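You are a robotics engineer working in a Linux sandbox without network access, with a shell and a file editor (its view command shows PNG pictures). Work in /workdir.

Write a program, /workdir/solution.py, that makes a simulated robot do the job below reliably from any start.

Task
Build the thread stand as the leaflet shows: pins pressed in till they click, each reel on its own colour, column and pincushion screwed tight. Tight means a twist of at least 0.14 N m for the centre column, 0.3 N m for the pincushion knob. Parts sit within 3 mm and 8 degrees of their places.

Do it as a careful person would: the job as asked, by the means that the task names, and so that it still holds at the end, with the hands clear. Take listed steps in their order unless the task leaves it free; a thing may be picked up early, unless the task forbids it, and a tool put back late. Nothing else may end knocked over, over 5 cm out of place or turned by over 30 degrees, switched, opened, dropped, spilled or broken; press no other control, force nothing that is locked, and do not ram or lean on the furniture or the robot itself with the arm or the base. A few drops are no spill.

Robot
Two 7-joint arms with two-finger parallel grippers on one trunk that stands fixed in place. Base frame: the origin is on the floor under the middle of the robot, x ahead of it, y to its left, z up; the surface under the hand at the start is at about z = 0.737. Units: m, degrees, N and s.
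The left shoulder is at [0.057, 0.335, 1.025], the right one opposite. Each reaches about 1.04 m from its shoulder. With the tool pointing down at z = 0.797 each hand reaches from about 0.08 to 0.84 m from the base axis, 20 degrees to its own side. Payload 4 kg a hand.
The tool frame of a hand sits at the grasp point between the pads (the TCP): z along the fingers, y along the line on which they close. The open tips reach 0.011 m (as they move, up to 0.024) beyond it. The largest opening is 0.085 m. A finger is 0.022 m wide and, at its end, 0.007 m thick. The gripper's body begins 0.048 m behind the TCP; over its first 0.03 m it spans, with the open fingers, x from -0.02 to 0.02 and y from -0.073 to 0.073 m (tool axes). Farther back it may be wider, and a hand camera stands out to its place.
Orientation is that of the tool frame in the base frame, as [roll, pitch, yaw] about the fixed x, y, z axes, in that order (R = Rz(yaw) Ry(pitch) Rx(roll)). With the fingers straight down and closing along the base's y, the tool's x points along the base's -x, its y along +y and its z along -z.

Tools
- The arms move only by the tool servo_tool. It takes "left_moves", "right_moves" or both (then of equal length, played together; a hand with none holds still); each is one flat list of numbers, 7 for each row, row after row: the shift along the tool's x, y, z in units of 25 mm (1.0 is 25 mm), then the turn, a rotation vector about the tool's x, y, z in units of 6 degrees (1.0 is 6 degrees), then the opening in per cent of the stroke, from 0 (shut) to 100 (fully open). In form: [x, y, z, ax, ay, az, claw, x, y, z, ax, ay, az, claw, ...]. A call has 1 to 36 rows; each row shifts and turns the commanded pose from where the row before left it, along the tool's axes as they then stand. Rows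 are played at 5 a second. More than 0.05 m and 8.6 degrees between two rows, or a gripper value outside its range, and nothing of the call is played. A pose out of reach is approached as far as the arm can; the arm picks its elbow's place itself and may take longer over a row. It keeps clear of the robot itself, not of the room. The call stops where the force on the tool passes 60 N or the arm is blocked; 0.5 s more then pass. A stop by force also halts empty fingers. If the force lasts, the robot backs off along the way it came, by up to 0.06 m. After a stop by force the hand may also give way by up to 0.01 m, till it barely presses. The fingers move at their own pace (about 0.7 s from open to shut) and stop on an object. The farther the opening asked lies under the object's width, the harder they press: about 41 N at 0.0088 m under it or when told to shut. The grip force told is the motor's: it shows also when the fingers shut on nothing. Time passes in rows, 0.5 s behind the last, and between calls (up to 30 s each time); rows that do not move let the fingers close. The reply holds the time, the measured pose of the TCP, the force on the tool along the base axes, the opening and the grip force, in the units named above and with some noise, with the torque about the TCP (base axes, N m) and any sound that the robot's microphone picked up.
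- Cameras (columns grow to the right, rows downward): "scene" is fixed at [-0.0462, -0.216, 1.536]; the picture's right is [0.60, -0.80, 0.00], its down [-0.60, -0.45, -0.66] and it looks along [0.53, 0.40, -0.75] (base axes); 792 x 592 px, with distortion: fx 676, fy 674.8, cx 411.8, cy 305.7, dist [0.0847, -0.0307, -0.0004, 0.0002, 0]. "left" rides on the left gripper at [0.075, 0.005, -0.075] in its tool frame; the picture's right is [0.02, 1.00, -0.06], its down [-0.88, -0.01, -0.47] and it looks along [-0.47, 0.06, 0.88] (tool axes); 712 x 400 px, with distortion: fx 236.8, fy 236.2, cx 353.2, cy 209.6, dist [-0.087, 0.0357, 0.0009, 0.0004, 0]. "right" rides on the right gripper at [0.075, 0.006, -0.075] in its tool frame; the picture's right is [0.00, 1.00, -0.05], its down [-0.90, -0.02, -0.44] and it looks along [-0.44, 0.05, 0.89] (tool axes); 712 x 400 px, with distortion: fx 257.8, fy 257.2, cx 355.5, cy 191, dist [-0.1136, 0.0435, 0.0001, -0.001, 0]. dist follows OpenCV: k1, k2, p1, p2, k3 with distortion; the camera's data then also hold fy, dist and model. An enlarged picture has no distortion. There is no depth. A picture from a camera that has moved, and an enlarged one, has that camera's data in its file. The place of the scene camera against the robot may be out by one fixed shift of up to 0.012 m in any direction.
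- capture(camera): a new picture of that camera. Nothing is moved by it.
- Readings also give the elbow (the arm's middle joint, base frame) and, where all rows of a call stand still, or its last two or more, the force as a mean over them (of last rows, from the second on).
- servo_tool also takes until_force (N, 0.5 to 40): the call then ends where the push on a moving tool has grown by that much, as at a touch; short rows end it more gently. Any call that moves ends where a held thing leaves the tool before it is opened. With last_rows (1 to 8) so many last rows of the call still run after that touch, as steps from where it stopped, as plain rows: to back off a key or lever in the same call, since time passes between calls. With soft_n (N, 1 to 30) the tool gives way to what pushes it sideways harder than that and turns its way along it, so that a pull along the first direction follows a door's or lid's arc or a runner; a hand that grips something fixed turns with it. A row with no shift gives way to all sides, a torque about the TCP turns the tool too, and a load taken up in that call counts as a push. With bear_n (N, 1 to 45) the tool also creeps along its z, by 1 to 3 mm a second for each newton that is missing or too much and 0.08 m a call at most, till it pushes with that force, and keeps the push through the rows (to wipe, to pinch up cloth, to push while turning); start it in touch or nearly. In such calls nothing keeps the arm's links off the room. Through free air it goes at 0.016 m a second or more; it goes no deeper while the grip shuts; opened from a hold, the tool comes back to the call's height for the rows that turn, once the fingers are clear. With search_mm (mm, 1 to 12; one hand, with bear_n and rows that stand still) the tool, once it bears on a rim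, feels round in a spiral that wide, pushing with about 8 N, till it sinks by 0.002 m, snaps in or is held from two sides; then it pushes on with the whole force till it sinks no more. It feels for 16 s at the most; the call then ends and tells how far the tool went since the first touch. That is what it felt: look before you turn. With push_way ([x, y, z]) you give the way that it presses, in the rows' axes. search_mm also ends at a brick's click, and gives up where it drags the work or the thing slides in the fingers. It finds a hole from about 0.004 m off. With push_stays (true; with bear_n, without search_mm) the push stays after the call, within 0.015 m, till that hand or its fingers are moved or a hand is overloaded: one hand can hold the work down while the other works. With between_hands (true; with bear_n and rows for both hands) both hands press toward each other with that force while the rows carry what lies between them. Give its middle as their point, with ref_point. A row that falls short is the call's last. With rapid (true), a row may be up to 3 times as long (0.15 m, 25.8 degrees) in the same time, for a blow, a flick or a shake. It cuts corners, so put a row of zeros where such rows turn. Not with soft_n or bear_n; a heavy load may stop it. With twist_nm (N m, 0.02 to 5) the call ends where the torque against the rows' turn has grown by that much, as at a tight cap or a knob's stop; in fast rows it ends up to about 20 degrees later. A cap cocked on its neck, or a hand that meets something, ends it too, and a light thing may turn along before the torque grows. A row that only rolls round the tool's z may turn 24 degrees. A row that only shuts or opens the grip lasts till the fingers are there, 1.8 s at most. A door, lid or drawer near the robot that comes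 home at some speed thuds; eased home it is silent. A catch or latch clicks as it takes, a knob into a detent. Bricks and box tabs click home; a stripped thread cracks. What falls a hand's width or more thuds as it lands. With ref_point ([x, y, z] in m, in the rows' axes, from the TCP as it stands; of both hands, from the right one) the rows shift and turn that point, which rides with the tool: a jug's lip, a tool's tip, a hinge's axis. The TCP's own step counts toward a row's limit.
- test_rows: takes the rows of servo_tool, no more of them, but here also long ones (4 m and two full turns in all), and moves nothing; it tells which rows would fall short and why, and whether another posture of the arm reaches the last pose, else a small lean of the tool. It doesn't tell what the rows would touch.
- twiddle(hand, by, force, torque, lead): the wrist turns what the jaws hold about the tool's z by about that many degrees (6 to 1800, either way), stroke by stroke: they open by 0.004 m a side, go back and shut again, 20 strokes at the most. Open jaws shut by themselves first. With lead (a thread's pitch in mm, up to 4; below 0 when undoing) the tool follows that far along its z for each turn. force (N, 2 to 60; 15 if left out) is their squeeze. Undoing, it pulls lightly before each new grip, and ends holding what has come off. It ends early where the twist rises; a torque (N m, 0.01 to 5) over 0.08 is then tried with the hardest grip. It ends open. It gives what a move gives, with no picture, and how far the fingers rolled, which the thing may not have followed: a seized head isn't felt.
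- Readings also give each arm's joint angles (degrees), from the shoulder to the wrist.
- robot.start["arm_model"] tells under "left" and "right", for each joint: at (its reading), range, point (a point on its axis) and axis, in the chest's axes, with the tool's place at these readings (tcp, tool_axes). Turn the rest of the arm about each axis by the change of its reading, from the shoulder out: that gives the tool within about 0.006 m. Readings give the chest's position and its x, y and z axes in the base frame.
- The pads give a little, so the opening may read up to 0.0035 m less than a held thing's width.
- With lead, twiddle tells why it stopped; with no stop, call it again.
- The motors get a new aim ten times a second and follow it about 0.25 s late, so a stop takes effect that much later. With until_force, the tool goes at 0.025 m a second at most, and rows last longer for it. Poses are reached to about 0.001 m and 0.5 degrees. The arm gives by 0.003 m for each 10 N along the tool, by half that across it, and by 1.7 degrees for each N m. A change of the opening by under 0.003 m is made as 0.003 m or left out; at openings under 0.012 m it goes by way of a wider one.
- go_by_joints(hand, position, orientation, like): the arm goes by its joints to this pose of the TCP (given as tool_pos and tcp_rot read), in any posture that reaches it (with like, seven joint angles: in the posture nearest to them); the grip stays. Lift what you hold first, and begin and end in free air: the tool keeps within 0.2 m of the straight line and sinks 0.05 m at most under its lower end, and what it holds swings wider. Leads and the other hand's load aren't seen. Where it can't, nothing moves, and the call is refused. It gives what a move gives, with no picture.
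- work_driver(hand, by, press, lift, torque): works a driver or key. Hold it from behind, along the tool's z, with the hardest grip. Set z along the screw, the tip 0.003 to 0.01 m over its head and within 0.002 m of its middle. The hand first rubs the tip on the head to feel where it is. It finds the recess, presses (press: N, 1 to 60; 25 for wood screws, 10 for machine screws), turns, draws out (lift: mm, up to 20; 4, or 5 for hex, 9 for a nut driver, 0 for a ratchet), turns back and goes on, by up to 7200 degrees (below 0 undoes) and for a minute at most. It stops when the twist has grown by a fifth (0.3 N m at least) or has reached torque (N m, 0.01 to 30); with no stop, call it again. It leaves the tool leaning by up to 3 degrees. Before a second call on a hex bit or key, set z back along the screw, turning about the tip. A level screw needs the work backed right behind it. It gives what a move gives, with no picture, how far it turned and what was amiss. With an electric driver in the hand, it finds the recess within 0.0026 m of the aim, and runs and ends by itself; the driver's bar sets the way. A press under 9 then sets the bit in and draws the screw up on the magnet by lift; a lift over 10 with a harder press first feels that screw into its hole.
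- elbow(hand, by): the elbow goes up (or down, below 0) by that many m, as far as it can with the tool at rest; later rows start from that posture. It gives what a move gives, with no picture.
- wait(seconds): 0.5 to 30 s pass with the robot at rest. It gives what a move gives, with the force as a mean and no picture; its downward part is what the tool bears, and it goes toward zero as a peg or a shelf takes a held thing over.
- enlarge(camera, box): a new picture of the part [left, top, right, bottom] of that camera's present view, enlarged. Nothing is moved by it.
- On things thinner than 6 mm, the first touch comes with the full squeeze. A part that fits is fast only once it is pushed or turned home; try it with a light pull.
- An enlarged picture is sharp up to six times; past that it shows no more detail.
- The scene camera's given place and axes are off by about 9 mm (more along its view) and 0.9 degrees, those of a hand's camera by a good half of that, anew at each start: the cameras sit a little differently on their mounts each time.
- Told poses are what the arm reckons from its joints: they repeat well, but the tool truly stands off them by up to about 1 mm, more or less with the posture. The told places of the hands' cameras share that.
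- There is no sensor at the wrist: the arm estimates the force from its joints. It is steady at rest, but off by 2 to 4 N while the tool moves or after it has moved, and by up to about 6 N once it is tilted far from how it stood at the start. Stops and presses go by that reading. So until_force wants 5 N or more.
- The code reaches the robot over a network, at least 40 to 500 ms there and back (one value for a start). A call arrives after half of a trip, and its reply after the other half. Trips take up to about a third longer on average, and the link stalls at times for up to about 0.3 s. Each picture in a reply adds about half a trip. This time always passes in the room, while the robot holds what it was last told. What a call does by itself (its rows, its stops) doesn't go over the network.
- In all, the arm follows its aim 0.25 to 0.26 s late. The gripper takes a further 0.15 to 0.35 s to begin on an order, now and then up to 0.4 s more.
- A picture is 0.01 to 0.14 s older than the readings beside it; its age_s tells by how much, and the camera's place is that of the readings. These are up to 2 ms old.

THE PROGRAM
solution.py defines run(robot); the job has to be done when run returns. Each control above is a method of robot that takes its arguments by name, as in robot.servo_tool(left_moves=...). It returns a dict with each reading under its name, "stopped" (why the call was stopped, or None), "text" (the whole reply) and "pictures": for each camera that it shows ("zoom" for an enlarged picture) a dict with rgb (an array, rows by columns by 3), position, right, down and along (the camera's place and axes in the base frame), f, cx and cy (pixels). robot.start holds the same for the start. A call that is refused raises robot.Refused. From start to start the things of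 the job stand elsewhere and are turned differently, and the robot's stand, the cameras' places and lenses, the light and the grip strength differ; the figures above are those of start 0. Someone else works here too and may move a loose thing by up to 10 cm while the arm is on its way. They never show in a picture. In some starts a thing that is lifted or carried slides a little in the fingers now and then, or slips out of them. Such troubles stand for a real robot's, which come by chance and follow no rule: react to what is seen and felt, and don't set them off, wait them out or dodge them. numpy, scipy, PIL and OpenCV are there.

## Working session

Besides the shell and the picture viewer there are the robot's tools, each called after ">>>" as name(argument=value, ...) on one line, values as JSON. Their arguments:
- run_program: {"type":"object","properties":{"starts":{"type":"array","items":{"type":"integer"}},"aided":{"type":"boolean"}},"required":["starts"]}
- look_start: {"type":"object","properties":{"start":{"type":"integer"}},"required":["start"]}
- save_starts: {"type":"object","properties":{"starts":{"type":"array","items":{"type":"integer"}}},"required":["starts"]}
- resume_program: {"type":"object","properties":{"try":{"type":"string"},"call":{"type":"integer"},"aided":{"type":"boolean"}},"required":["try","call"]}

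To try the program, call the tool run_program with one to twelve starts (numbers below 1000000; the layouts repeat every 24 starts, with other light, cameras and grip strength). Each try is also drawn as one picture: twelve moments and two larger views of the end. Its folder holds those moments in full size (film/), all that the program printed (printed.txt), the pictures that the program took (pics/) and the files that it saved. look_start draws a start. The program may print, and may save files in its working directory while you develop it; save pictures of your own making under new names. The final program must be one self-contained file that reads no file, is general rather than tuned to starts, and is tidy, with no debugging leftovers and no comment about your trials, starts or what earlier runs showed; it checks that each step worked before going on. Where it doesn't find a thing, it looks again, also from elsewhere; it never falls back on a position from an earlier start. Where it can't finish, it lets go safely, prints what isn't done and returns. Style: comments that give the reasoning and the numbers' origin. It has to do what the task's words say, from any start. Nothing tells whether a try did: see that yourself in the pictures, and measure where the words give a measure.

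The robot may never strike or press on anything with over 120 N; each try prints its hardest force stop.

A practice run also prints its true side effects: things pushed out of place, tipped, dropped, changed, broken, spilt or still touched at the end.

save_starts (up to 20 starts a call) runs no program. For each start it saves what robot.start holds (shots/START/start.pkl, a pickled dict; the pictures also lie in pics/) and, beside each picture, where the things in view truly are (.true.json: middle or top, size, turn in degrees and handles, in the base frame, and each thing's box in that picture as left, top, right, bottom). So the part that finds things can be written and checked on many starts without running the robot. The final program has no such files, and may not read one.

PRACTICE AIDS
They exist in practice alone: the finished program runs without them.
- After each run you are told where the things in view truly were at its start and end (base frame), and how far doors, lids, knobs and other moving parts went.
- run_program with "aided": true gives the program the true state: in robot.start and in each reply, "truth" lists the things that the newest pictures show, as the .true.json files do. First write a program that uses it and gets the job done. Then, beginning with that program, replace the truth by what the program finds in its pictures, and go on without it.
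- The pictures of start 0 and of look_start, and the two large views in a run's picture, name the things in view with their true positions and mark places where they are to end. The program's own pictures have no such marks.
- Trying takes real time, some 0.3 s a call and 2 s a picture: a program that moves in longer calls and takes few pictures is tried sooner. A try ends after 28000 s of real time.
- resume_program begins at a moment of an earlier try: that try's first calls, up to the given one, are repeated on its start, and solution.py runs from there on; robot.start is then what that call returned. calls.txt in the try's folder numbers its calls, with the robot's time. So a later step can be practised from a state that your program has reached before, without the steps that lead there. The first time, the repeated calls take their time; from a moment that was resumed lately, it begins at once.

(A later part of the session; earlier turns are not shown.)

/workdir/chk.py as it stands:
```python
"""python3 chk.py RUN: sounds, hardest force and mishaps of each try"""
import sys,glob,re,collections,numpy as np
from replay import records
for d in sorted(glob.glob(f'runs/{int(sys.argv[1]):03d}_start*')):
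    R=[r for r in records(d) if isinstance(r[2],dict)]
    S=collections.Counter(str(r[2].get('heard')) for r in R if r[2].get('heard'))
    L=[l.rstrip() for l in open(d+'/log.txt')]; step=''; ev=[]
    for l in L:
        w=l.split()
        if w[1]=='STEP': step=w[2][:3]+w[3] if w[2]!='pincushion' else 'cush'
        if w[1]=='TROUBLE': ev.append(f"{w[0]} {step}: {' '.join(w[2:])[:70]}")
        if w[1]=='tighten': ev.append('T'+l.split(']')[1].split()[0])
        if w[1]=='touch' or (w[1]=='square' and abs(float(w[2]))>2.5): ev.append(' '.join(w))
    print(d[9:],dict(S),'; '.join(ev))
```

>>> run_program(starts=[16,17,18,19,20,21,23,6,4,10], aided=true)

```text
start 16: the program ran to its end; ended at 1763 s after 907 calls; force stops 0; side effects: none; picture: runs/030_start16/film.png
truly, at the start (base frame, m): thread stand base middle [0.577, 0.198, 0.771], turned -90.0 degrees; red cotton reel middle [0.617, 0.569, 0.775], turned 155.0 degrees; orange cotton reel middle [0.441, 0.382, 0.775], turned 45.0 degrees; yellow cotton reel middle [0.509, 0.582, 0.775], turned 173.0 degrees; green cotton reel middle [0.441, 0.177, 0.775], turned -163.0 degrees; blue cotton reel middle [0.466, 0.253, 0.775], turned 2.0 degrees; purple cotton reel middle [0.449, 0.461, 0.775], turned -114.0 degrees; wound bobbin middle [0.54, 0.042, 0.76], turned -140.0 degrees; wound bobbin middle [0.438, 0.001, 0.76], turned -115.0 degrees; wound bobbin middle [0.451, -0.278, 0.751], turned -50.0 degrees; wound bobbin middle [0.452, 0.3, 0.76], turned 167.0 degrees; wound bobbin middle [0.378, 0.219, 0.76], turned 16.0 degrees; bobbin tier middle [0.588, -0.205, 0.768], turned -93.0 degrees; spool pin middle [0.661, 0.375, 0.784], turned 87.0 degrees; spool pin middle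 [0.669, 0.409, 0.784], turned -31.0 degrees; spool pin middle [0.669, 0.447, 0.784], turned -49.0 degrees
truly, at the end (base frame, m): thread stand base middle [0.579, 0.2, 0.771], turned -96.0 degrees; red cotton reel middle [0.516, 0.206, 0.799], turned 112.0 degrees; orange cotton reel middle [0.542, 0.15, 0.799], turned 51.0 degrees; yellow cotton reel middle [0.604, 0.144, 0.799], turned 179.0 degrees; green cotton reel middle [0.641, 0.194, 0.799], turned -157.0 degrees; blue cotton reel middle [0.616, 0.25, 0.799], turned -63.0 degrees; purple cotton reel middle [0.554, 0.257, 0.799], turned -108.0 degrees; wound bobbin middle [0.606, 0.177, 0.873], turned -132.0 degrees; wound bobbin middle [0.565, 0.168, 0.873], turned -106.0 degrees; wound bobbin middle [0.572, 0.235, 0.873], turned -49.0 degrees; wound bobbin middle [0.544, 0.204, 0.873], turned 153.0 degrees; wound bobbin middle [0.61, 0.219, 0.873], turned 0.0 degrees; bobbin tier middle [0.579, 0.2, 0.874], turned -95.0 degrees; spool pin middle [0.517, 0.206, 0.795], turned 43.0 degrees; spool pin middle [0.542, 0.15, 0.796], turned -25.0 degrees; spool pin middle [0.604, 0.143, 0.796], turned -46.0 degrees
real 3459 cpu 73

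start 17: the program ran to its end; ended at 1847 s after 931 calls; force stops 0; side effects: none; picture: runs/030_start17/film.png
truly, at the start (base frame, m): thread stand base middle [0.485, 0.149, 0.766], turned -5.0 degrees; red cotton reel middle [0.368, 0.026, 0.77], turned 148.0 degrees; orange cotton reel middle [0.308, 0.16, 0.77], turned -15.0 degrees; yellow cotton reel middle [0.299, 0.04, 0.77], turned 90.0 degrees; green cotton reel middle [0.46, 0.543, 0.762], turned -136.0 degrees; blue cotton reel middle [0.435, 0.333, 0.77], turned -124.0 degrees; purple cotton reel middle [0.308, 0.402, 0.77], turned 112.0 degrees; wound bobbin middle [0.361, -0.123, 0.754], turned 145.0 degrees; wound bobbin middle [0.403, -0.327, 0.754], turned 59.0 degrees; wound bobbin middle [0.433, -0.066, 0.754], turned -143.0 degrees; wound bobbin middle [0.424, -0.169, 0.754], turned -150.0 degrees; wound bobbin middle [0.309, -0.199, 0.754], turned 59.0 degrees; bobbin tier middle [0.58, -0.195, 0.762], turned -31.0 degrees; spool pin middle [0.523, 0.254, 0.779], turned -150.0 degrees; spool pin middle [0.537, 0.306, 0.779], turned -69.0 degrees; spool pin middle [0.534, 0.345, 0.779], turned -86.0 degrees
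truly, at the end (base frame, m): thread stand base middle [0.485, 0.149, 0.766], turned -6.0 degrees; red cotton reel middle [0.479, 0.087, 0.794], turned 154.0 degrees; orange cotton reel middle [0.536, 0.113, 0.794], turned -10.0 degrees; yellow cotton reel middle [0.542, 0.175, 0.794], turned 97.0 degrees; green cotton reel middle [0.491, 0.212, 0.794], turned -131.0 degrees; blue cotton reel middle [0.434, 0.186, 0.794], turned -123.0 degrees; purple cotton reel middle [0.428, 0.123, 0.794], turned 97.0 degrees; wound bobbin middle [0.466, 0.182, 0.869], turned 178.0 degrees; wound bobbin middle [0.481, 0.115, 0.869], turned 53.0 degrees; wound bobbin middle [0.509, 0.177, 0.869], turned -130.0 degrees; wound bobbin middle [0.449, 0.143, 0.869], turned -161.0 degrees; wound bobbin middle [0.518, 0.136, 0.869], turned 45.0 degrees; bobbin tier middle [0.485, 0.15, 0.869], turned -6.0 degrees; spool pin middle [0.536, 0.113, 0.79], turned -144.0 degrees; spool pin middle [0.428, 0.123, 0.791], turned -63.0 degrees; spool pin middle [0.434, 0.186, 0.791], turned -76.0 degrees
real 3359 cpu 87

start 18: the program ran to its end; ended at 1757 s after 934 calls; force stops 0; side effects: none; picture: runs/030_start18/film.png
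truly, at the start (base frame, m): thread stand base middle [0.392, 0.075, 0.772], turned 73.0 degrees; red cotton reel middle [0.3, 0.353, 0.775], turned -120.0 degrees; orange cotton reel middle [0.359, 0.372, 0.775], turned -40.0 degrees; yellow cotton reel middle [0.444, 0.43, 0.775], turned -155.0 degrees; green cotton reel middle [0.429, 0.223, 0.775], turned 166.0 degrees; blue cotton reel middle [0.285, 0.165, 0.775], turned 97.0 degrees; purple cotton reel middle [0.277, 0.242, 0.775], turned 139.0 degrees; wound bobbin middle [0.295, -0.227, 0.76], turned -173.0 degrees; wound bobbin middle [0.288, -0.154, 0.76], turned 172.0 degrees; wound bobbin middle [0.334, -0.244, 0.76], turned -171.0 degrees; wound bobbin middle [0.338, -0.356, 0.76], turned 67.0 degrees; wound bobbin middle [0.401, -0.156, 0.76], turned 24.0 degrees; bobbin tier middle [0.596, -0.262, 0.768], turned 78.0 degrees; spool pin middle [0.512, 0.216, 0.784], turned 133.0 degrees; spool pin middle [0.534, 0.24, 0.784], turned 21.0 degrees; spool pin middle [0.535, 0.277, 0.784], turned -148.0 degrees
truly, at the end (base frame, m): thread stand base middle [0.392, 0.077, 0.771], turned 72.0 degrees; red cotton reel middle [0.448, 0.059, 0.797], turned -121.0 degrees; orange cotton reel middle [0.436, 0.117, 0.797], turned -32.0 degrees; yellow cotton reel middle [0.38, 0.134, 0.797], turned -148.0 degrees; green cotton reel middle [0.335, 0.095, 0.797], turned 139.0 degrees; blue cotton reel middle [0.347, 0.037, 0.797], turned 102.0 degrees; purple cotton reel middle [0.404, 0.019, 0.797], turned 140.0 degrees; wound bobbin middle [0.424, 0.066, 0.869], turned -175.0 degrees; wound bobbin middle [0.373, 0.106, 0.869], turned 179.0 degrees; wound bobbin middle [0.413, 0.104, 0.869], turned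 -136.0 degrees; wound bobbin middle [0.36, 0.068, 0.869], turned 128.0 degrees; wound bobbin middle [0.391, 0.044, 0.869], turned 20.0 degrees; bobbin tier middle [0.392, 0.077, 0.869], turned 70.0 degrees; spool pin middle [0.436, 0.116, 0.794], turned 146.0 degrees; spool pin middle [0.335, 0.095, 0.794], turned -33.0 degrees; spool pin middle [0.404, 0.019, 0.794], turned -152.0 degrees
real 4033 cpu 75

start 19: the program ran to its end; ended at 1584 s after 872 calls; force stops 0; side effects: none; picture: runs/030_start19/film.png
truly, at the start (base frame, m): thread stand base middle [0.452, 0.05, 0.775], turned -92.0 degrees; red cotton reel middle [0.282, 0.438, 0.779], turned 54.0 degrees; orange cotton reel middle [0.452, 0.318, 0.779], turned 86.0 degrees; yellow cotton reel middle [0.463, 0.214, 0.779], turned -140.0 degrees; green cotton reel middle [0.278, 0.324, 0.779], turned 11.0 degrees; blue cotton reel middle [0.294, 0.21, 0.779], turned -80.0 degrees; purple cotton reel middle [0.29, 0.381, 0.779], turned -178.0 degrees; wound bobbin middle [0.309, -0.063, 0.763], turned -61.0 degrees; wound bobbin middle [0.266, -0.022, 0.763], turned 7.0 degrees; wound bobbin middle [0.399, -0.354, 0.763], turned 102.0 degrees; wound bobbin middle [0.393, 0.184, 0.763], turned 91.0 degrees; wound bobbin middle [0.289, -0.135, 0.763], turned 54.0 degrees; bobbin tier middle [0.561, -0.265, 0.771], turned -102.0 degrees; spool pin middle [0.532, 0.242, 0.788], turned 17.0 degrees; spool pin middle [0.513, 0.298, 0.788], turned -62.0 degrees; spool pin middle [0.516, 0.317, 0.788], turned -44.0 degrees
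truly, at the end (base frame, m): thread stand base middle [0.452, 0.051, 0.775], turned -93.0 degrees; red cotton reel middle [0.391, 0.054, 0.802], turned -4.0 degrees; orange cotton reel middle [0.42, -0.002, 0.802], turned 87.0 degrees; yellow cotton reel middle [0.481, -0.004, 0.802], turned -138.0 degrees; green cotton reel middle [0.514, 0.047, 0.802], turned 0.0 degrees; blue cotton reel middle [0.486, 0.103, 0.802], turned -82.0 degrees; purple cotton reel middle [0.423, 0.106, 0.802], turned -168.0 degrees; wound bobbin middle [0.481, 0.072, 0.877], turned -52.0 degrees; wound bobbin middle [0.441, 0.086, 0.877], turned -19.0 degrees; wound bobbin middle [0.48, 0.03, 0.877], turned 119.0 degrees; wound bobbin middle [0.439, 0.017, 0.877], turned 102.0 degrees; wound bobbin middle [0.415, 0.052, 0.877], turned 57.0 degrees; bobbin tier middle [0.452, 0.051, 0.877], turned -91.0 degrees; spool pin middle [0.39, 0.053, 0.8], turned 10.0 degrees; spool pin middle [0.486, 0.103, 0.799], turned -80.0 degrees; spool pin middle [0.424, 0.106, 0.799], turned -45.0 degrees
real 3384 cpu 77

start 20: the program ran to its end; ended at 3553 s after 1948 calls; force stops 0; side effects: none; picture: runs/030_start20/film.png
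truly, at the start (base frame, m): thread stand base middle [0.444, 0.102, 0.757], turned -93.0 degrees; red cotton reel middle [0.36, 0.268, 0.761], turned -34.0 degrees; orange cotton reel middle [0.315, 0.098, 0.761], turned 99.0 degrees; yellow cotton reel middle [0.297, 0.502, 0.761], turned -96.0 degrees; green cotton reel middle [0.275, 0.222, 0.761], turned 60.0 degrees; blue cotton reel middle [0.418, 0.354, 0.761], turned 112.0 degrees; purple cotton reel middle [0.416, 0.524, 0.761], turned 128.0 degrees; wound bobbin middle [0.272, 0.112, 0.745], turned 169.0 degrees; wound bobbin middle [0.476, -0.085, 0.745], turned -81.0 degrees; wound bobbin middle [0.392, -0.391, 0.736], turned 135.0 degrees; wound bobbin middle [0.271, -0.189, 0.745], turned -116.0 degrees; wound bobbin middle [0.246, 0.003, 0.736], turned 21.0 degrees; bobbin tier middle [0.543, -0.254, 0.753], turned 3.0 degrees; spool pin middle [0.531, 0.273, 0.77], turned -134.0 degrees; spool pin middle [0.506, 0.328, 0.77], turned 133.0 degrees; spool pin middle [0.509, 0.347, 0.77], turned 144.0 degrees
truly, at the end (base frame, m): thread stand base middle [0.444, 0.103, 0.757], turned -96.0 degrees; red cotton reel middle [0.382, 0.108, 0.785], turned -48.0 degrees; orange cotton reel middle [0.408, 0.052, 0.785], turned 104.0 degrees; yellow cotton reel middle [0.471, 0.046, 0.785], turned -92.0 degrees; green cotton reel middle [0.507, 0.097, 0.785], turned 66.0 degrees; blue cotton reel middle [0.481, 0.153, 0.785], turned 117.0 degrees; purple cotton reel middle [0.418, 0.16, 0.785], turned 133.0 degrees; wound bobbin middle [0.409, 0.108, 0.861], turned -104.0 degrees; wound bobbin middle [0.472, 0.078, 0.861], turned -109.0 degrees; wound bobbin middle [0.477, 0.12, 0.861], turned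 81.0 degrees; wound bobbin middle [0.43, 0.07, 0.861], turned -75.0 degrees; wound bobbin middle [0.438, 0.138, 0.861], turned -72.0 degrees; bobbin tier middle [0.445, 0.103, 0.861], turned -25.0 degrees; spool pin middle [0.382, 0.109, 0.782], turned -160.0 degrees; spool pin middle [0.481, 0.154, 0.782], turned 107.0 degrees; spool pin middle [0.418, 0.16, 0.782], turned 150.0 degrees
Not finished: the pincushion met something over its seat. Still to be fitted: 1 x pincushion
real 5443 cpu 757

start 21: the program ran to its end; ended at 1896 s after 961 calls; force stops 0; side effects: none; picture: runs/030_start21/film.png
truly, at the start (base frame, m): thread stand base middle [0.452, 0.032, 0.764], turned 97.0 degrees; red cotton reel middle [0.363, 0.255, 0.768], turned -179.0 degrees; orange cotton reel middle [0.285, 0.384, 0.768], turned 40.0 degrees; yellow cotton reel middle [0.279, 0.466, 0.768], turned -127.0 degrees; green cotton reel middle [0.374, 0.441, 0.768], turned 126.0 degrees; blue cotton reel middle [0.237, 0.32, 0.768], turned 92.0 degrees; purple cotton reel middle [0.305, 0.247, 0.768], turned -114.0 degrees; wound bobbin middle [0.44, 0.203, 0.752], turned -91.0 degrees; wound bobbin middle [0.281, -0.058, 0.752], turned -115.0 degrees; wound bobbin middle [0.488, -0.224, 0.752], turned -27.0 degrees; wound bobbin middle [0.28, 0.087, 0.752], turned -178.0 degrees; wound bobbin middle [0.325, -0.155, 0.752], turned -37.0 degrees; bobbin tier middle [0.563, -0.291, 0.76], turned -15.0 degrees; spool pin middle [0.513, 0.264, 0.776], turned 120.0 degrees; spool pin middle [0.509, 0.302, 0.776], turned 22.0 degrees; spool pin middle [0.479, 0.339, 0.776], turned 161.0 degrees
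truly, at the end (base frame, m): thread stand base middle [0.452, 0.032, 0.764], turned 70.0 degrees; red cotton reel middle [0.511, 0.012, 0.791], turned -177.0 degrees; orange cotton reel middle [0.499, 0.073, 0.791], turned 33.0 degrees; yellow cotton reel middle [0.44, 0.094, 0.791], turned -127.0 degrees; green cotton reel middle [0.393, 0.053, 0.791], turned 67.0 degrees; blue cotton reel middle [0.405, -0.008, 0.791], turned 104.0 degrees; purple cotton reel middle [0.463, -0.029, 0.791], turned -113.0 degrees; wound bobbin middle [0.417, 0.024, 0.866], turned -87.0 degrees; wound bobbin middle [0.432, 0.063, 0.866], turned -111.0 degrees; wound bobbin middle [0.45, -0.002, 0.866], turned -49.0 degrees; wound bobbin middle [0.474, 0.06, 0.866], turned -175.0 degrees; wound bobbin middle [0.485, 0.021, 0.866], turned -46.0 degrees; bobbin tier middle [0.452, 0.033, 0.866], turned -3.0 degrees; spool pin middle [0.463, -0.029, 0.788], turned 120.0 degrees; spool pin middle [0.393, 0.053, 0.788], turned -17.0 degrees; spool pin middle [0.51, 0.012, 0.788], turned -154.0 degrees
real 3608 cpu 93

start 23: the program ran to its end; ended at 1816 s after 989 calls; force stops 0; side effects: none; picture: runs/030_start23/film.png
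truly, at the start (base frame, m): thread stand base middle [0.57, 0.031, 0.757], turned -103.0 degrees; red cotton reel middle [0.46, 0.094, 0.761], turned 61.0 degrees; orange cotton reel middle [0.532, 0.567, 0.752], turned 10.0 degrees; yellow cotton reel middle [0.569, 0.478, 0.761], turned -14.0 degrees; green cotton reel middle [0.439, 0.269, 0.761], turned 159.0 degrees; blue cotton reel middle [0.454, 0.449, 0.761], turned -5.0 degrees; purple cotton reel middle [0.554, 0.229, 0.761], turned -126.0 degrees; wound bobbin middle [0.315, -0.266, 0.745], turned -157.0 degrees; wound bobbin middle [0.492, -0.067, 0.745], turned 53.0 degrees; wound bobbin middle [0.445, 0.04, 0.745], turned -34.0 degrees; wound bobbin middle [0.462, 0.163, 0.745], turned -74.0 degrees; wound bobbin middle [0.506, -0.176, 0.745], turned 82.0 degrees; bobbin tier middle [0.616, -0.288, 0.753], turned -98.0 degrees; spool pin middle [0.652, 0.216, 0.77], turned 62.0 degrees; spool pin middle [0.659, 0.268, 0.77], turned -51.0 degrees; spool pin middle [0.669, 0.294, 0.77], turned 174.0 degrees
truly, at the end (base frame, m): thread stand base middle [0.571, 0.032, 0.757], turned -110.0 degrees; red cotton reel middle [0.512, 0.053, 0.784], turned 61.0 degrees; orange cotton reel middle [0.523, -0.009, 0.784], turned 4.0 degrees; yellow cotton reel middle [0.583, -0.03, 0.784], turned -13.0 degrees; green cotton reel middle [0.63, 0.011, 0.784], turned 160.0 degrees; blue cotton reel middle [0.618, 0.073, 0.784], turned -5.0 degrees; purple cotton reel middle [0.559, 0.094, 0.784], turned -125.0 degrees; wound bobbin middle [0.537, 0.044, 0.86], turned -157.0 degrees; wound bobbin middle [0.606, 0.043, 0.86], turned -176.0 degrees; wound bobbin middle [0.572, 0.068, 0.86], turned -117.0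 degrees; wound bobbin middle [0.549, 0.003, 0.86], turned -58.0 degrees; wound bobbin middle [0.591, 0.003, 0.86], turned 102.0 degrees; bobbin tier middle [0.571, 0.032, 0.86], turned -109.0 degrees; spool pin middle [0.512, 0.053, 0.781], turned 35.0 degrees; spool pin middle [0.582, -0.03, 0.781], turned -32.0 degrees; spool pin middle [0.63, 0.011, 0.781], turned 150.0 degrees
real 3322 cpu 100

start 6: the program ran to its end; ended at 1948 s after 1071 calls; force stops 0; side effects: none; picture: runs/030_start6/film.png
truly, at the start (base frame, m): thread stand base middle [0.594, 0.084, 0.772], turned -124.0 degrees; red cotton reel middle [0.457, 0.193, 0.776], turned 78.0 degrees; orange cotton reel middle [0.641, 0.195, 0.776], turned -139.0 degrees; yellow cotton reel middle [0.453, 0.295, 0.776], turned 132.0 degrees; green cotton reel middle [0.541, 0.213, 0.776], turned -99.0 degrees; blue cotton reel middle [0.553, 0.507, 0.776], turned -146.0 degrees; purple cotton reel middle [0.603, 0.366, 0.776], turned -49.0 degrees; wound bobbin middle [0.36, -0.029, 0.761], turned 144.0 degrees; wound bobbin middle [0.412, -0.268, 0.761], turned 101.0 degrees; wound bobbin middle [0.451, -0.366, 0.752], turned -15.0 degrees; wound bobbin middle [0.451, -0.04, 0.761], turned 170.0 degrees; wound bobbin middle [0.469, -0.173, 0.761], turned 30.0 degrees; bobbin tier middle [0.547, -0.245, 0.768], turned 77.0 degrees; spool pin middle [0.666, 0.227, 0.784], turned 99.0 degrees; spool pin middle [0.684, 0.276, 0.784], turned -55.0 degrees; spool pin middle [0.697, 0.308, 0.784], turned 2.0 degrees
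truly, at the end (base frame, m): thread stand base middle [0.595, 0.083, 0.772], turned -133.0 degrees; red cotton reel middle [0.552, 0.123, 0.798], turned 73.0 degrees; orange cotton reel middle [0.538, 0.065, 0.798], turned -160.0 degrees; yellow cotton reel middle [0.582, 0.025, 0.798], turned 131.0 degrees; green cotton reel middle [0.64, 0.043, 0.798], turned -99.0 degrees; blue cotton reel middle [0.652, 0.101, 0.798], turned -147.0 degrees; purple cotton reel middle [0.609, 0.142, 0.798], turned -50.0 degrees; wound bobbin middle [0.57, 0.106, 0.87], turned 167.0 degrees; wound bobbin middle [0.566, 0.066, 0.87], turned 150.0 degrees; wound bobbin middle [0.61, 0.114, 0.87], turned -26.0 degrees; wound bobbin middle [0.602, 0.049, 0.87], turned -177.0 degrees; wound bobbin middle [0.63, 0.078, 0.87], turned 53.0 degrees; bobbin tier middle [0.596, 0.083, 0.871], turned 83.0 degrees; spool pin middle [0.538, 0.065, 0.796], turned 74.0 degrees; spool pin middle [0.582, 0.025, 0.796], turned -60.0 degrees; spool pin middle [0.64, 0.042, 0.796], turned -4.0 degrees
real 3824 cpu 97

start 4: the program ran to its end; ended at 1526 s after 834 calls; force stops 0; side effects: none; picture: runs/030_start4/film.png
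truly, at the start (base frame, m): thread stand base middle [0.441, 0.064, 0.774], turned -78.0 degrees; red cotton reel middle [0.288, 0.064, 0.778], turned -161.0 degrees; orange cotton reel middle [0.424, 0.255, 0.778], turned -67.0 degrees; yellow cotton reel middle [0.325, 0.303, 0.778], turned 1.0 degrees; green cotton reel middle [0.279, 0.37, 0.778], turned 11.0 degrees; blue cotton reel middle [0.345, 0.425, 0.778], turned 33.0 degrees; purple cotton reel middle [0.286, 0.217, 0.778], turned -137.0 degrees; wound bobbin middle [0.296, -0.078, 0.762], turned 69.0 degrees; wound bobbin middle [0.238, -0.129, 0.753], turned 157.0 degrees; wound bobbin middle [0.379, -0.311, 0.762], turned 79.0 degrees; wound bobbin middle [0.319, -0.052, 0.762], turned 102.0 degrees; wound bobbin middle [0.426, -0.22, 0.762], turned -176.0 degrees; bobbin tier middle [0.51, -0.274, 0.77], turned 160.0 degrees; spool pin middle [0.535, 0.218, 0.787], turned -103.0 degrees; spool pin middle [0.537, 0.257, 0.787], turned 93.0 degrees; spool pin middle [0.52, 0.289, 0.787], turned 13.0 degrees
truly, at the end (base frame, m): thread stand base middle [0.441, 0.065, 0.774], turned -78.0 degrees; red cotton reel middle [0.38, 0.052, 0.801], turned -163.0 degrees; orange cotton reel middle [0.421, 0.006, 0.801], turned -68.0 degrees; yellow cotton reel middle [0.482, 0.019, 0.801], turned 0.0 degrees; green cotton reel middle [0.501, 0.077, 0.801], turned 2.0 degrees; blue cotton reel middle [0.46, 0.123, 0.801], turned 33.0 degrees; purple cotton reel middle [0.399, 0.111, 0.801], turned -142.0 degrees; wound bobbin middle [0.472, 0.05, 0.876], turned 11.0 degrees; wound bobbin middle [0.423, 0.096, 0.876], turned 97.0 degrees; wound bobbin middle [0.405, 0.059, 0.876], turned 108.0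 degrees; wound bobbin middle [0.465, 0.091, 0.876], turned 90.0 degrees; wound bobbin middle [0.435, 0.03, 0.876], turned -154.0 degrees; bobbin tier middle [0.44, 0.065, 0.876], turned 137.0 degrees; spool pin middle [0.399, 0.111, 0.798], turned -103.0 degrees; spool pin middle [0.46, 0.124, 0.798], turned 89.0 degrees; spool pin middle [0.421, 0.006, 0.798], turned -1.0 degrees
real 3038 cpu 78

start 10: the program ran to its end; ended at 1948 s after 1061 calls; force stops 0; side effects: none; picture: runs/030_start10/film.png
truly, at the start (base frame, m): thread stand base middle [0.4, -0.008, 0.773], turned 65.0 degrees; red cotton reel middle [0.294, 0.239, 0.777], turned 92.0 degrees; orange cotton reel middle [0.417, 0.374, 0.777], turned 47.0 degrees; yellow cotton reel middle [0.364, 0.256, 0.777], turned 59.0 degrees; green cotton reel middle [0.304, 0.366, 0.777], turned 55.0 degrees; blue cotton reel middle [0.38, 0.165, 0.777], turned -75.0 degrees; purple cotton reel middle [0.265, 0.342, 0.777], turned -176.0 degrees; wound bobbin middle [0.456, -0.154, 0.761], turned -54.0 degrees; wound bobbin middle [0.306, -0.234, 0.761], turned 119.0 degrees; wound bobbin middle [0.322, -0.527, 0.752], turned -117.0 degrees; wound bobbin middle [0.41, -0.364, 0.761], turned 55.0 degrees; wound bobbin middle [0.316, -0.342, 0.761], turned -157.0 degrees; bobbin tier middle [0.582, -0.281, 0.769], turned -143.0 degrees; spool pin middle [0.512, 0.153, 0.785], turned 124.0 degrees; spool pin middle [0.532, 0.187, 0.785], turned 89.0 degrees; spool pin middle [0.549, 0.219, 0.785], turned -109.0 degrees
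truly, at the end (base frame, m): thread stand base middle [0.399, -0.007, 0.773], turned 37.0 degrees; red cotton reel middle [0.436, -0.057, 0.8], turned 79.0 degrees; orange cotton reel middle [0.46, 0.001, 0.8], turned 34.0 degrees; yellow cotton reel middle [0.423, 0.05, 0.8], turned 45.0 degrees; green cotton reel middle [0.361, 0.043, 0.8], turned -10.0 degrees; blue cotton reel middle [0.337, -0.014, 0.8], turned -90.0 degrees; purple cotton reel middle [0.374, -0.064, 0.8], turned 173.0 degrees; wound bobbin middle [0.376, -0.036, 0.875], turned -62.0 degrees; wound bobbin middle [0.433, 0.003, 0.875], turned 111.0 degrees; wound bobbin middle [0.399, 0.028, 0.875], turned -109.0 degrees; wound bobbin middle [0.365, 0.005, 0.875], turned 81.0 degrees; wound bobbin middle [0.418, -0.037, 0.875], turned -163.0 degrees; bobbin tier middle [0.398, -0.007, 0.875], turned 179.0 degrees; spool pin middle [0.46, 0.0, 0.797], turned 110.0 degrees; spool pin middle [0.337, -0.014, 0.797], turned 64.0 degrees; spool pin middle [0.374, -0.064, 0.797], turned -84.0 degrees
real 3772 cpu 118
```

```bash
cd /workdir; python3 chk.py 30 | cut -c1-420; python3 sw.py 30 | head -1
```

```text
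start10 {'snap': 6, 'thud': 1} T0.37; 165 touch (0.2 -0.2 0.7) 0.514; 334 pin5: the pin slipped out of the fingers; 661 ree5: the purple reel slipped out of the fingers; T0.61
start16 {'snap': 6} T0.71; T0.61
start17 {'snap': 6} T0.58; 443 ree2: the yellow reel slipped out of the fingers; T0.64
start18 {'snap': 6} T0.32; 184 touch (-1.2 0.4 -1.9) 6.13; 228 touch (-1.1 -1.2 -2.4) 5.19; 273 touch (0.8 -2.8 -3.8) 8.75; 321 touch (-1.2 0.3 2.4) 0.524; 363 touch (0.4 0.4 -0.8) 7.09; T0.62
start19 {'snap': 6} T0.67; 184 touch (3.2 0.0 -4.2) 8.59; 219 touch (1.4 2.5 -3.8) 8.38; 327 touch (-1.7 -3.0 -4.5) 8.89; T0.55
start20 {'snap': 6, 'thud': 1} T0.39; 741 bob4: the bobbin slipped out of the fingers; 821 square 15.1; 833 square 6.71; 868 cush: the pincushion did not come tight; 954 cush: the pincushion is not where it was; 1116 cush: the pincushion is not where it was; 1250 cush: the pincushion met something over its seat; 1366 cush: the pincushion met something over its seat; 1488 cush: the pincushion is not where it was; 1616
start21 {'snap': 6, 'thud': 1} T0.77; 826 cush: the pincushion slipped out of the fingers; T0.79
start23 {'snap': 6, 'thud': 1} T0.81; 170 touch (-0.2 0.0 0.3) 0.256; 264 pin3: the pin slipped out of the fingers; 561 ree3: the green reel slipped out of the fingers; T0.61
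start4 {'snap': 6} T0.27; T0.6
start6 {'snap': 6} T0.72; 876 bob4: the bobbin is not where it was; T0.88
030_start10 0.52 0.51 2 78 | 030_start16 0.54 0.39 0 51 | 030_start17 0.48 0.38 0 54 | 030_start18 0.45 0.43 1 58 | 030_start19 0.55 0.40 0 59 | 030_start20 0.50 0.48 1 169 | 030_start21 0.54 0.39 0 62 | 030_start23 0.53 0.49 0 57 | 030_start4 0.44 0.55 0 53 | 030_start6 0.49 0.47 0 68 | [ 0.0583 -0.3351  1.025 ] 0.42074928401602774 0.3144985532558139 0.3095005492725336
```

```bash
cd /workdir && ls && wc -l src/*.py && cat src/a_head.py src/b_hand.py src/c_arm.py
```

```text
a.py
b.py
build.py
cal0.pkl
cal15.pkl
cam.py
chk.py
cl.py
dev_tail.py
dims.py
dv.py
e1.py
e2.py
e20.py
e3.py
ed.py
harvest.py
hv.py
jt.py
lg.py
lib.py
lib0.py
lib1.py
lr.sh
meas.py
mont.py
names.py
o1.txt
o2.txt
pics
replay.py
resume.py
runs
shots
solution.py
src
src_v020
src_v027
start0
stats.py
sw.py
t1.py
t10.py
t11.py
t12.py
t13.py
t14.py
t15.py
t16.py
t2.py
t3.py
t4.py
t5.py
t6.py
t7.py
t8.py
t9.py
tl.py
tp.py
v
x1.py
   71 src/a_head.py
   40 src/b_hand.py
  196 src/c_arm.py
  153 src/d_view.py
  274 src/e_parts.py
   67 src/f_mat.py
  246 src/g_bench.py
  514 src/h_job.py
   18 src/z_log.py
 1579 total
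"""Builds the thread stand: column, pins, reels, bobbin tier, bobbins, pincushion.

The hand cameras are first calibrated on the base's coloured rings and on the
finger pads. Every part is then found by fitting the outline of its model to
the pictures, looked at again from close by before it is taken, and measured
once more in the fingers, in the same picture as its seat. Heights, forces and
sounds tell whether it went home, and a last look confirms it.

Lengths are in metres and angles in degrees unless a name says otherwise.
"""
import itertools
from collections import Counter, namedtuple
from contextlib import suppress

import cv2
import numpy as np
from scipy import ndimage
from scipy.optimize import least_squares, linear_sum_assignment
from scipy.spatial import KDTree
from scipy.spatial.transform import Rotation

MM = 0.001
UP = np.array([0.0, 0.0, 1.0])


class Failure(Exception):
    """A step did not work; the message says why."""


def unit(v):
    return v / np.maximum(np.linalg.norm(v, axis=-1, keepdims=True), 1e-12)


def heading(angle):
    """The level unit vector at that bearing."""
    a = np.radians(angle)
    return np.stack([np.cos(a), np.sin(a), 0 * a], -1)


def spokes(count):
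    return heading(np.linspace(0, 360, int(count), endpoint=False))


def square(reach):
    """Level shifts by up to `reach` each way, a mm apart."""
    ticks = np.arange(-reach, reach + MM / 2, MM)
    return np.array(list(itertools.product(ticks, ticks, [0])))


def bearing(v):
    return np.degrees(np.arctan2(v[1], v[0]))


def wrap(angle, period=360.0):
    return (angle + period / 2) % period - period / 2


def apart(a, b):
    """The level distance between two points."""
    return float(np.hypot(a[0] - b[0], a[1] - b[1]))


def at_height(p, z):
    return np.array([p[0], p[1], z])


def tool_axes(yaw, pitch=0.0, lean=0.0):
    """Fingers down, camera side toward `yaw`; a positive pitch raises the camera side."""
    return Rotation.from_euler("ZXY", [yaw, lean, -pitch], degrees=True).as_matrix() * [1, -1, -1]


# ---------------------------------------------------------------- the hand's bulk

WIDEST = 0.085


def tip_reach(gap):
    """How far the tips reach past the TCP. They swing on 57.5 mm links: 11 mm open, 24 shut."""
    return np.sqrt(0.0575 ** 2 - (gap / 2 - 0.0057) ** 2) - 0.033


def finger_boxes(gap):
    """Pad, finger and links of both sides, each as (low, high) corners in the tool frame."""
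    side, tip = gap / 2 / MM, tip_reach(gap) / MM
    one = np.array([[(-11, side, tip - 38), (11, side + 8, tip)],
                    [(-14, side + 6, tip - 45), (14, side + 14, tip - 10)],
                    [(-20, side, -50), (20, side + 33, tip - 37)]]) * MM
    return np.concatenate([one, np.sort(one * [1, -1, 1], axis=1)])


BODY_BOXES = np.array([[(-20, -73, -78), (20, 73, -48)],        # knuckles
                       [(-38, -73, -140), (38, 73, -70)],       # palm
                       [(40, -30, -130), (108, 30, -60)],       # camera
                       [(-75, -50, -190), (75, 50, -140)],      # flange
                       [(-55, -55, -360), (55, 55, -190)]]) * MM  # wrist


def corners(boxes):
    return np.array([list(itertools.product(*box.T)) for box in boxes])


def box_distance(points, boxes):
    """The least distance from any point to any box; below 0 inside."""
    least = np.inf
    for low, high in boxes:
        out = np.maximum(low - points, points - high)
        gaps = np.linalg.norm(np.maximum(out, 0), axis=1) + np.minimum(out.max(1), 0)
        least = min(least, gaps.min(initial=np.inf))
    return least


# ---------------------------------------------------------------- the arms

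class Arm:
    """One arm with its camera. Rows are relative, so the commanded pose is tracked as `aim`."""

    def __init__(self, robot, side):
        self.robot, self.side = robot, side
        self.outward = 1 if side == "left" else -1
        self.heard = ""
        self.read(robot.start)
        model = robot.start["arm_model"][side]
        joints = np.array(model["point"])
        self.shoulder = joints[1] + robot.start["chest position"]
        self.upper, self.fore, self.hand = np.linalg.norm(
            np.diff([joints[1], joints[3], joints[5], model["tcp"]], axis=0), axis=1)
        self.roll_sense = np.sign(model["axis"][6][2])
        self.aim, self.aim_axes, self.opening = self.position, self.axes, WIDEST
        self.lens = robot.start["pictures"][side]
        self.mount = (self.lens["position"] - self.position) @ self.axes
        self.mount_axes = self.axes.T @ camera_axes(self.lens)
        self.mount_error = np.zeros(6)
        self.gripped = self.load = None     # the part in the tool's frame: as it was taken, and as it is now

    def read(self, reply):
        def reading(name):
            return np.array(reply[f"{self.side}_{name}"], float)

        self.position, self.force, self.torque = map(reading, ("tool_pos", "wrist_force", "torque"))
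        self.axes = Rotation.from_euler("xyz", reading("tcp_rot"), degrees=True).as_matrix()
        self.gap, self.joints = float(reading("finger_gap")), reading("joint angles")
        self.elbow = reading("elbow")
        self.stopped = reply["stopped"] or ""
        self.heard += str(reply.get("heard") or "")

    def call(self, tool, **arguments):
        try:
            reply = getattr(self.robot, tool)(**arguments)
        except self.robot.Refused as refusal:
            self.follow(1.0)
            raise Failure(f"{tool} was refused: {refusal}") from None
        self.read(reply)
        return reply

    @property
    def held(self):
        return self.load.carried(0, np.eye(3), self.position, self.axes)

    def hold(self, part):
        self.load = part.carried(self.position, self.axes, 0, np.eye(3))

    @property
    def holds_by_ends(self):
        return abs(self.load.axis[1]) > 0.7

    @property
    def upright_pitch(self):
        """The pitch at which the held part stands upright."""
        return np.degrees(np.arctan2(self.load.axis[0], -self.load.axis[2]))

    @property
    def can_stand_load(self):
        return not self.holds_by_ends and PITCHES[0] - 3 < self.upright_pitch < PITCHES[1] + 3

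    def carry_pose(self, foot, yaw):
        """The TCP, yaw and pitch at which the held part stands upright with its foot there."""
        return foot - tool_axes(yaw, self.upright_pitch) @ self.load.foot, yaw, self.upright_pitch

    def resting_pose(self, spot, yaw):
        """The pose at which the held part stands on the spot, or lies on it if the wrist does not bend so far."""
        pitch = self.upright_pitch
        if not self.can_stand_load:
            pitch = 0.0 if self.holds_by_ends else np.clip(pitch - 90 * np.sign(pitch), *PITCHES)
        axes = tool_axes(yaw, pitch)
        # A slanted finger may reach below a short part, which then has a few mm to fall.
        hand = corners(np.array([*finger_boxes(self.gap), *BODY_BOXES])) @ axes[2]
        height = max(0.3 * MM - (self.load.skin @ axes[2]).min(), 1.5 * MM - hand.min())
        return at_height(spot - axes @ self.load.middle, spot[2] + height), yaw, pitch

    def reaches(self, position, yaw, pitch=0.0):
        """Whether the pose lies well within the joints' ranges, with the elbow up."""
        axes = tool_axes(yaw, pitch)
        to_wrist = position - self.hand * axes[:, 2] - self.shoulder
        span = np.linalg.norm(to_wrist)
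        if not 0.257 < span < self.upper + self.fore - 0.025:   # the elbow folds to 0.245 m
            return False
        hinge = unit(np.cross(UP, to_wrist))
        at_wrist = np.arccos((span ** 2 + self.fore ** 2 - self.upper ** 2) / (2 * span * self.fore))
        forearm = Rotation.from_rotvec(hinge * at_wrist).apply(to_wrist / span) @ axes
        return forearm[2] > np.cos(np.radians(105)) and abs(bearing(forearm)) < 162

    def unwound(self, yaw, position, roll=0.0):
        """That yaw among its equals at which the last joint stands nearest to `roll`."""
        middle = bearing(position - self.shoulder) + self.roll_sense * roll
        return middle + wrap(yaw - middle)

    def attitude(self):
        """Yaw, pitch and sideways lean of the aim."""
        yaw, lean, pitch = Rotation.from_matrix(self.aim_axes * [1, -1, -1]).as_euler("ZXY", degrees=True)
        return np.array([self.unwound(yaw, self.aim, self.joints[6]), -pitch, lean])

    def play(self, poses, **options):
        """Sends the poses as rows, at the present opening. True if nothing stopped them."""
        for first in range(0, len(poses), 36):
            rows = []
            for position, axes in poses[first:first + 36]:
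                turn = Rotation.from_matrix(self.aim_axes.T @ axes).as_rotvec(degrees=True)
                rows += [*((position - self.aim) @ self.aim_axes / 0.025), *(turn / 6), 100 * self.opening / WIDEST]
                self.aim, self.aim_axes = position, axes
            self.call("servo_tool", **{f"{self.side}_moves": [float(x) for x in rows]}, **options)
            if self.stopped:
                self.follow(1.0)
                break
        if self.load and (self.gap < self.load.width / 3 or "left the tool" in self.stopped):
            name, self.load = self.load.name, None
            raise Failure(f"the {name} slipped out of the fingers")
        return not self.stopped

    def follow(self, share):
        """Draws the aim toward the measured pose; the next move then makes up the difference."""
        turn = Rotation.from_matrix(self.aim_axes.T @ self.axes).as_rotvec()
        self.aim = self.aim + share * (self.position - self.aim)
        self.aim_axes = self.aim_axes @ Rotation.from_rotvec(share * turn).as_matrix()

    def go(self, position, yaw=None, pitch=None, stride=0.04, **options):
        """Moves in a straight line, by `stride` a row at most. True if nothing stopped it."""
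        start, before = self.aim, self.attitude()
        after = np.array([before[0] if yaw is None else self.unwound(yaw, position),
                          before[1] if pitch is None else pitch, 0.0])
        rows = max(np.linalg.norm(position - start) / stride, np.linalg.norm(after - before) / 8.3)
        # Half steps at both ends spare a held part the jerk; the last row stands still.
        steps = np.r_[0.5, np.ones(int(rows)), 0.5, 0.0]
        poses = [(start + t * (position - start), tool_axes(*(before + t * (after - before))))
                 for t in np.cumsum(steps) / steps.sum()]
        if not self.play(poses, **options):
            return False
        # Moves land with a steady bias of some tenths of a mm and as much scatter: average it.
        self.follow(0.5 if np.linalg.norm(self.position - self.aim) < 1.5 * MM else 1.0)
        return True

    def move(self, position, yaw=None, pitch=None, stride=0.04):
        """A move through free air."""
        if not self.go(position, yaw, pitch, stride):
            raise Failure(self.stopped)

    def swing(self, position, yaw, pitch):
        """A long move. As the wrist rolls the elbow drifts aside, toward the wall perhaps, so it is raised often."""
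        start, before = self.aim, self.attitude()[:2]
        turn = [self.unwound(yaw, position), pitch] - before
        legs = 1 + int(abs(turn[0]) / 70 + apart(start, position) / 0.6)
        for t in np.arange(1, legs + 1) / legs:
            self.move(start + t * (position - start), *(before + t * turn))
            aside = unit(np.cross(UP, self.position - self.hand * self.axes[:, 2] - self.shoulder))
            if abs((self.elbow - self.shoulder) @ aside) > 0.045:
                with suppress(Failure):     # it may be as high as the robot's own mast allows
                    self.call("elbow", hand=self.side, by=0.2)

    def press(self, point, force):
        """Bears straight down over the point with nearly that force, and eases off again."""
        # The arm yields, the more the farther it reaches, and a third as much outward as upward.
        reach = at_height(point - self.shoulder, 0)
        give = force * (0.3 + reach @ reach) * MM * (UP + unit(reach) / 3)
        end = at_height(point, self.position[2]) - give
        # A side load jams a pin in its hole; somewhere on a small circle there is none.
        path = [*np.linspace(end + give, end, 10), *(end + 0.002 * spokes(8)), end]
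        self.play([(position, self.aim_axes) for position in path])
        log("  press", self.position - point, list(self.force), self.stopped[:40], self.heard)
        self.go(at_height(point, self.position[2]), stride=0.008)

    def untangle(self):
        """Close by the shoulder, joints 1 and 3 wind up against each other; this unwinds them."""
        if max(abs(self.joints[[0, 2, 4]])) > 95:
            self.move(self.aim + 0.1 * UP)     # go_by_joints may sink by 0.05 m
            roll = self.roll_sense * (self.attitude()[0] - bearing(self.aim - self.shoulder))
            self.call("go_by_joints", hand=self.side, position=self.position.tolist(),
                      orientation=Rotation.from_matrix(self.axes).as_euler("xyz", degrees=True).tolist(),
                      like=[0, 25, 0, 90, 0, 65, float(roll)])
            self.follow(1.0)

    def open_to(self, gap):
        self.opening = float(np.clip(gap, 0, WIDEST))
        self.play([(self.aim, self.aim_axes)] * 2)

    def look(self, point, radius):
        """An enlarged picture that shows `radius` round the point, as far as the camera sees it."""
        lens = self.lens
        ray = ((point - self.position) @ self.axes - self.mount) @ self.mount_axes
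        flat = ray[:2] / ray[2]
        distortion = np.polyval([*lens["dist"][1::-1], 1], min(flat @ flat, 2.0))
        middle = [lens["cx"], lens["cy"]] + lens["f"] * flat * distortion
        size = np.array(lens["rgb"].shape[1::-1])
        half = size * np.clip(lens["f"] * radius / ray[2] / size[1], 1 / 12, 1 / 2)
        middle = np.clip(middle, half, size - half)
        box = [int(round(x)) for x in (*(middle - half), *(middle + half))]
        return View(self, self.robot.enlarge(camera=self.side, box=box)["pictures"]["zoom"])
```

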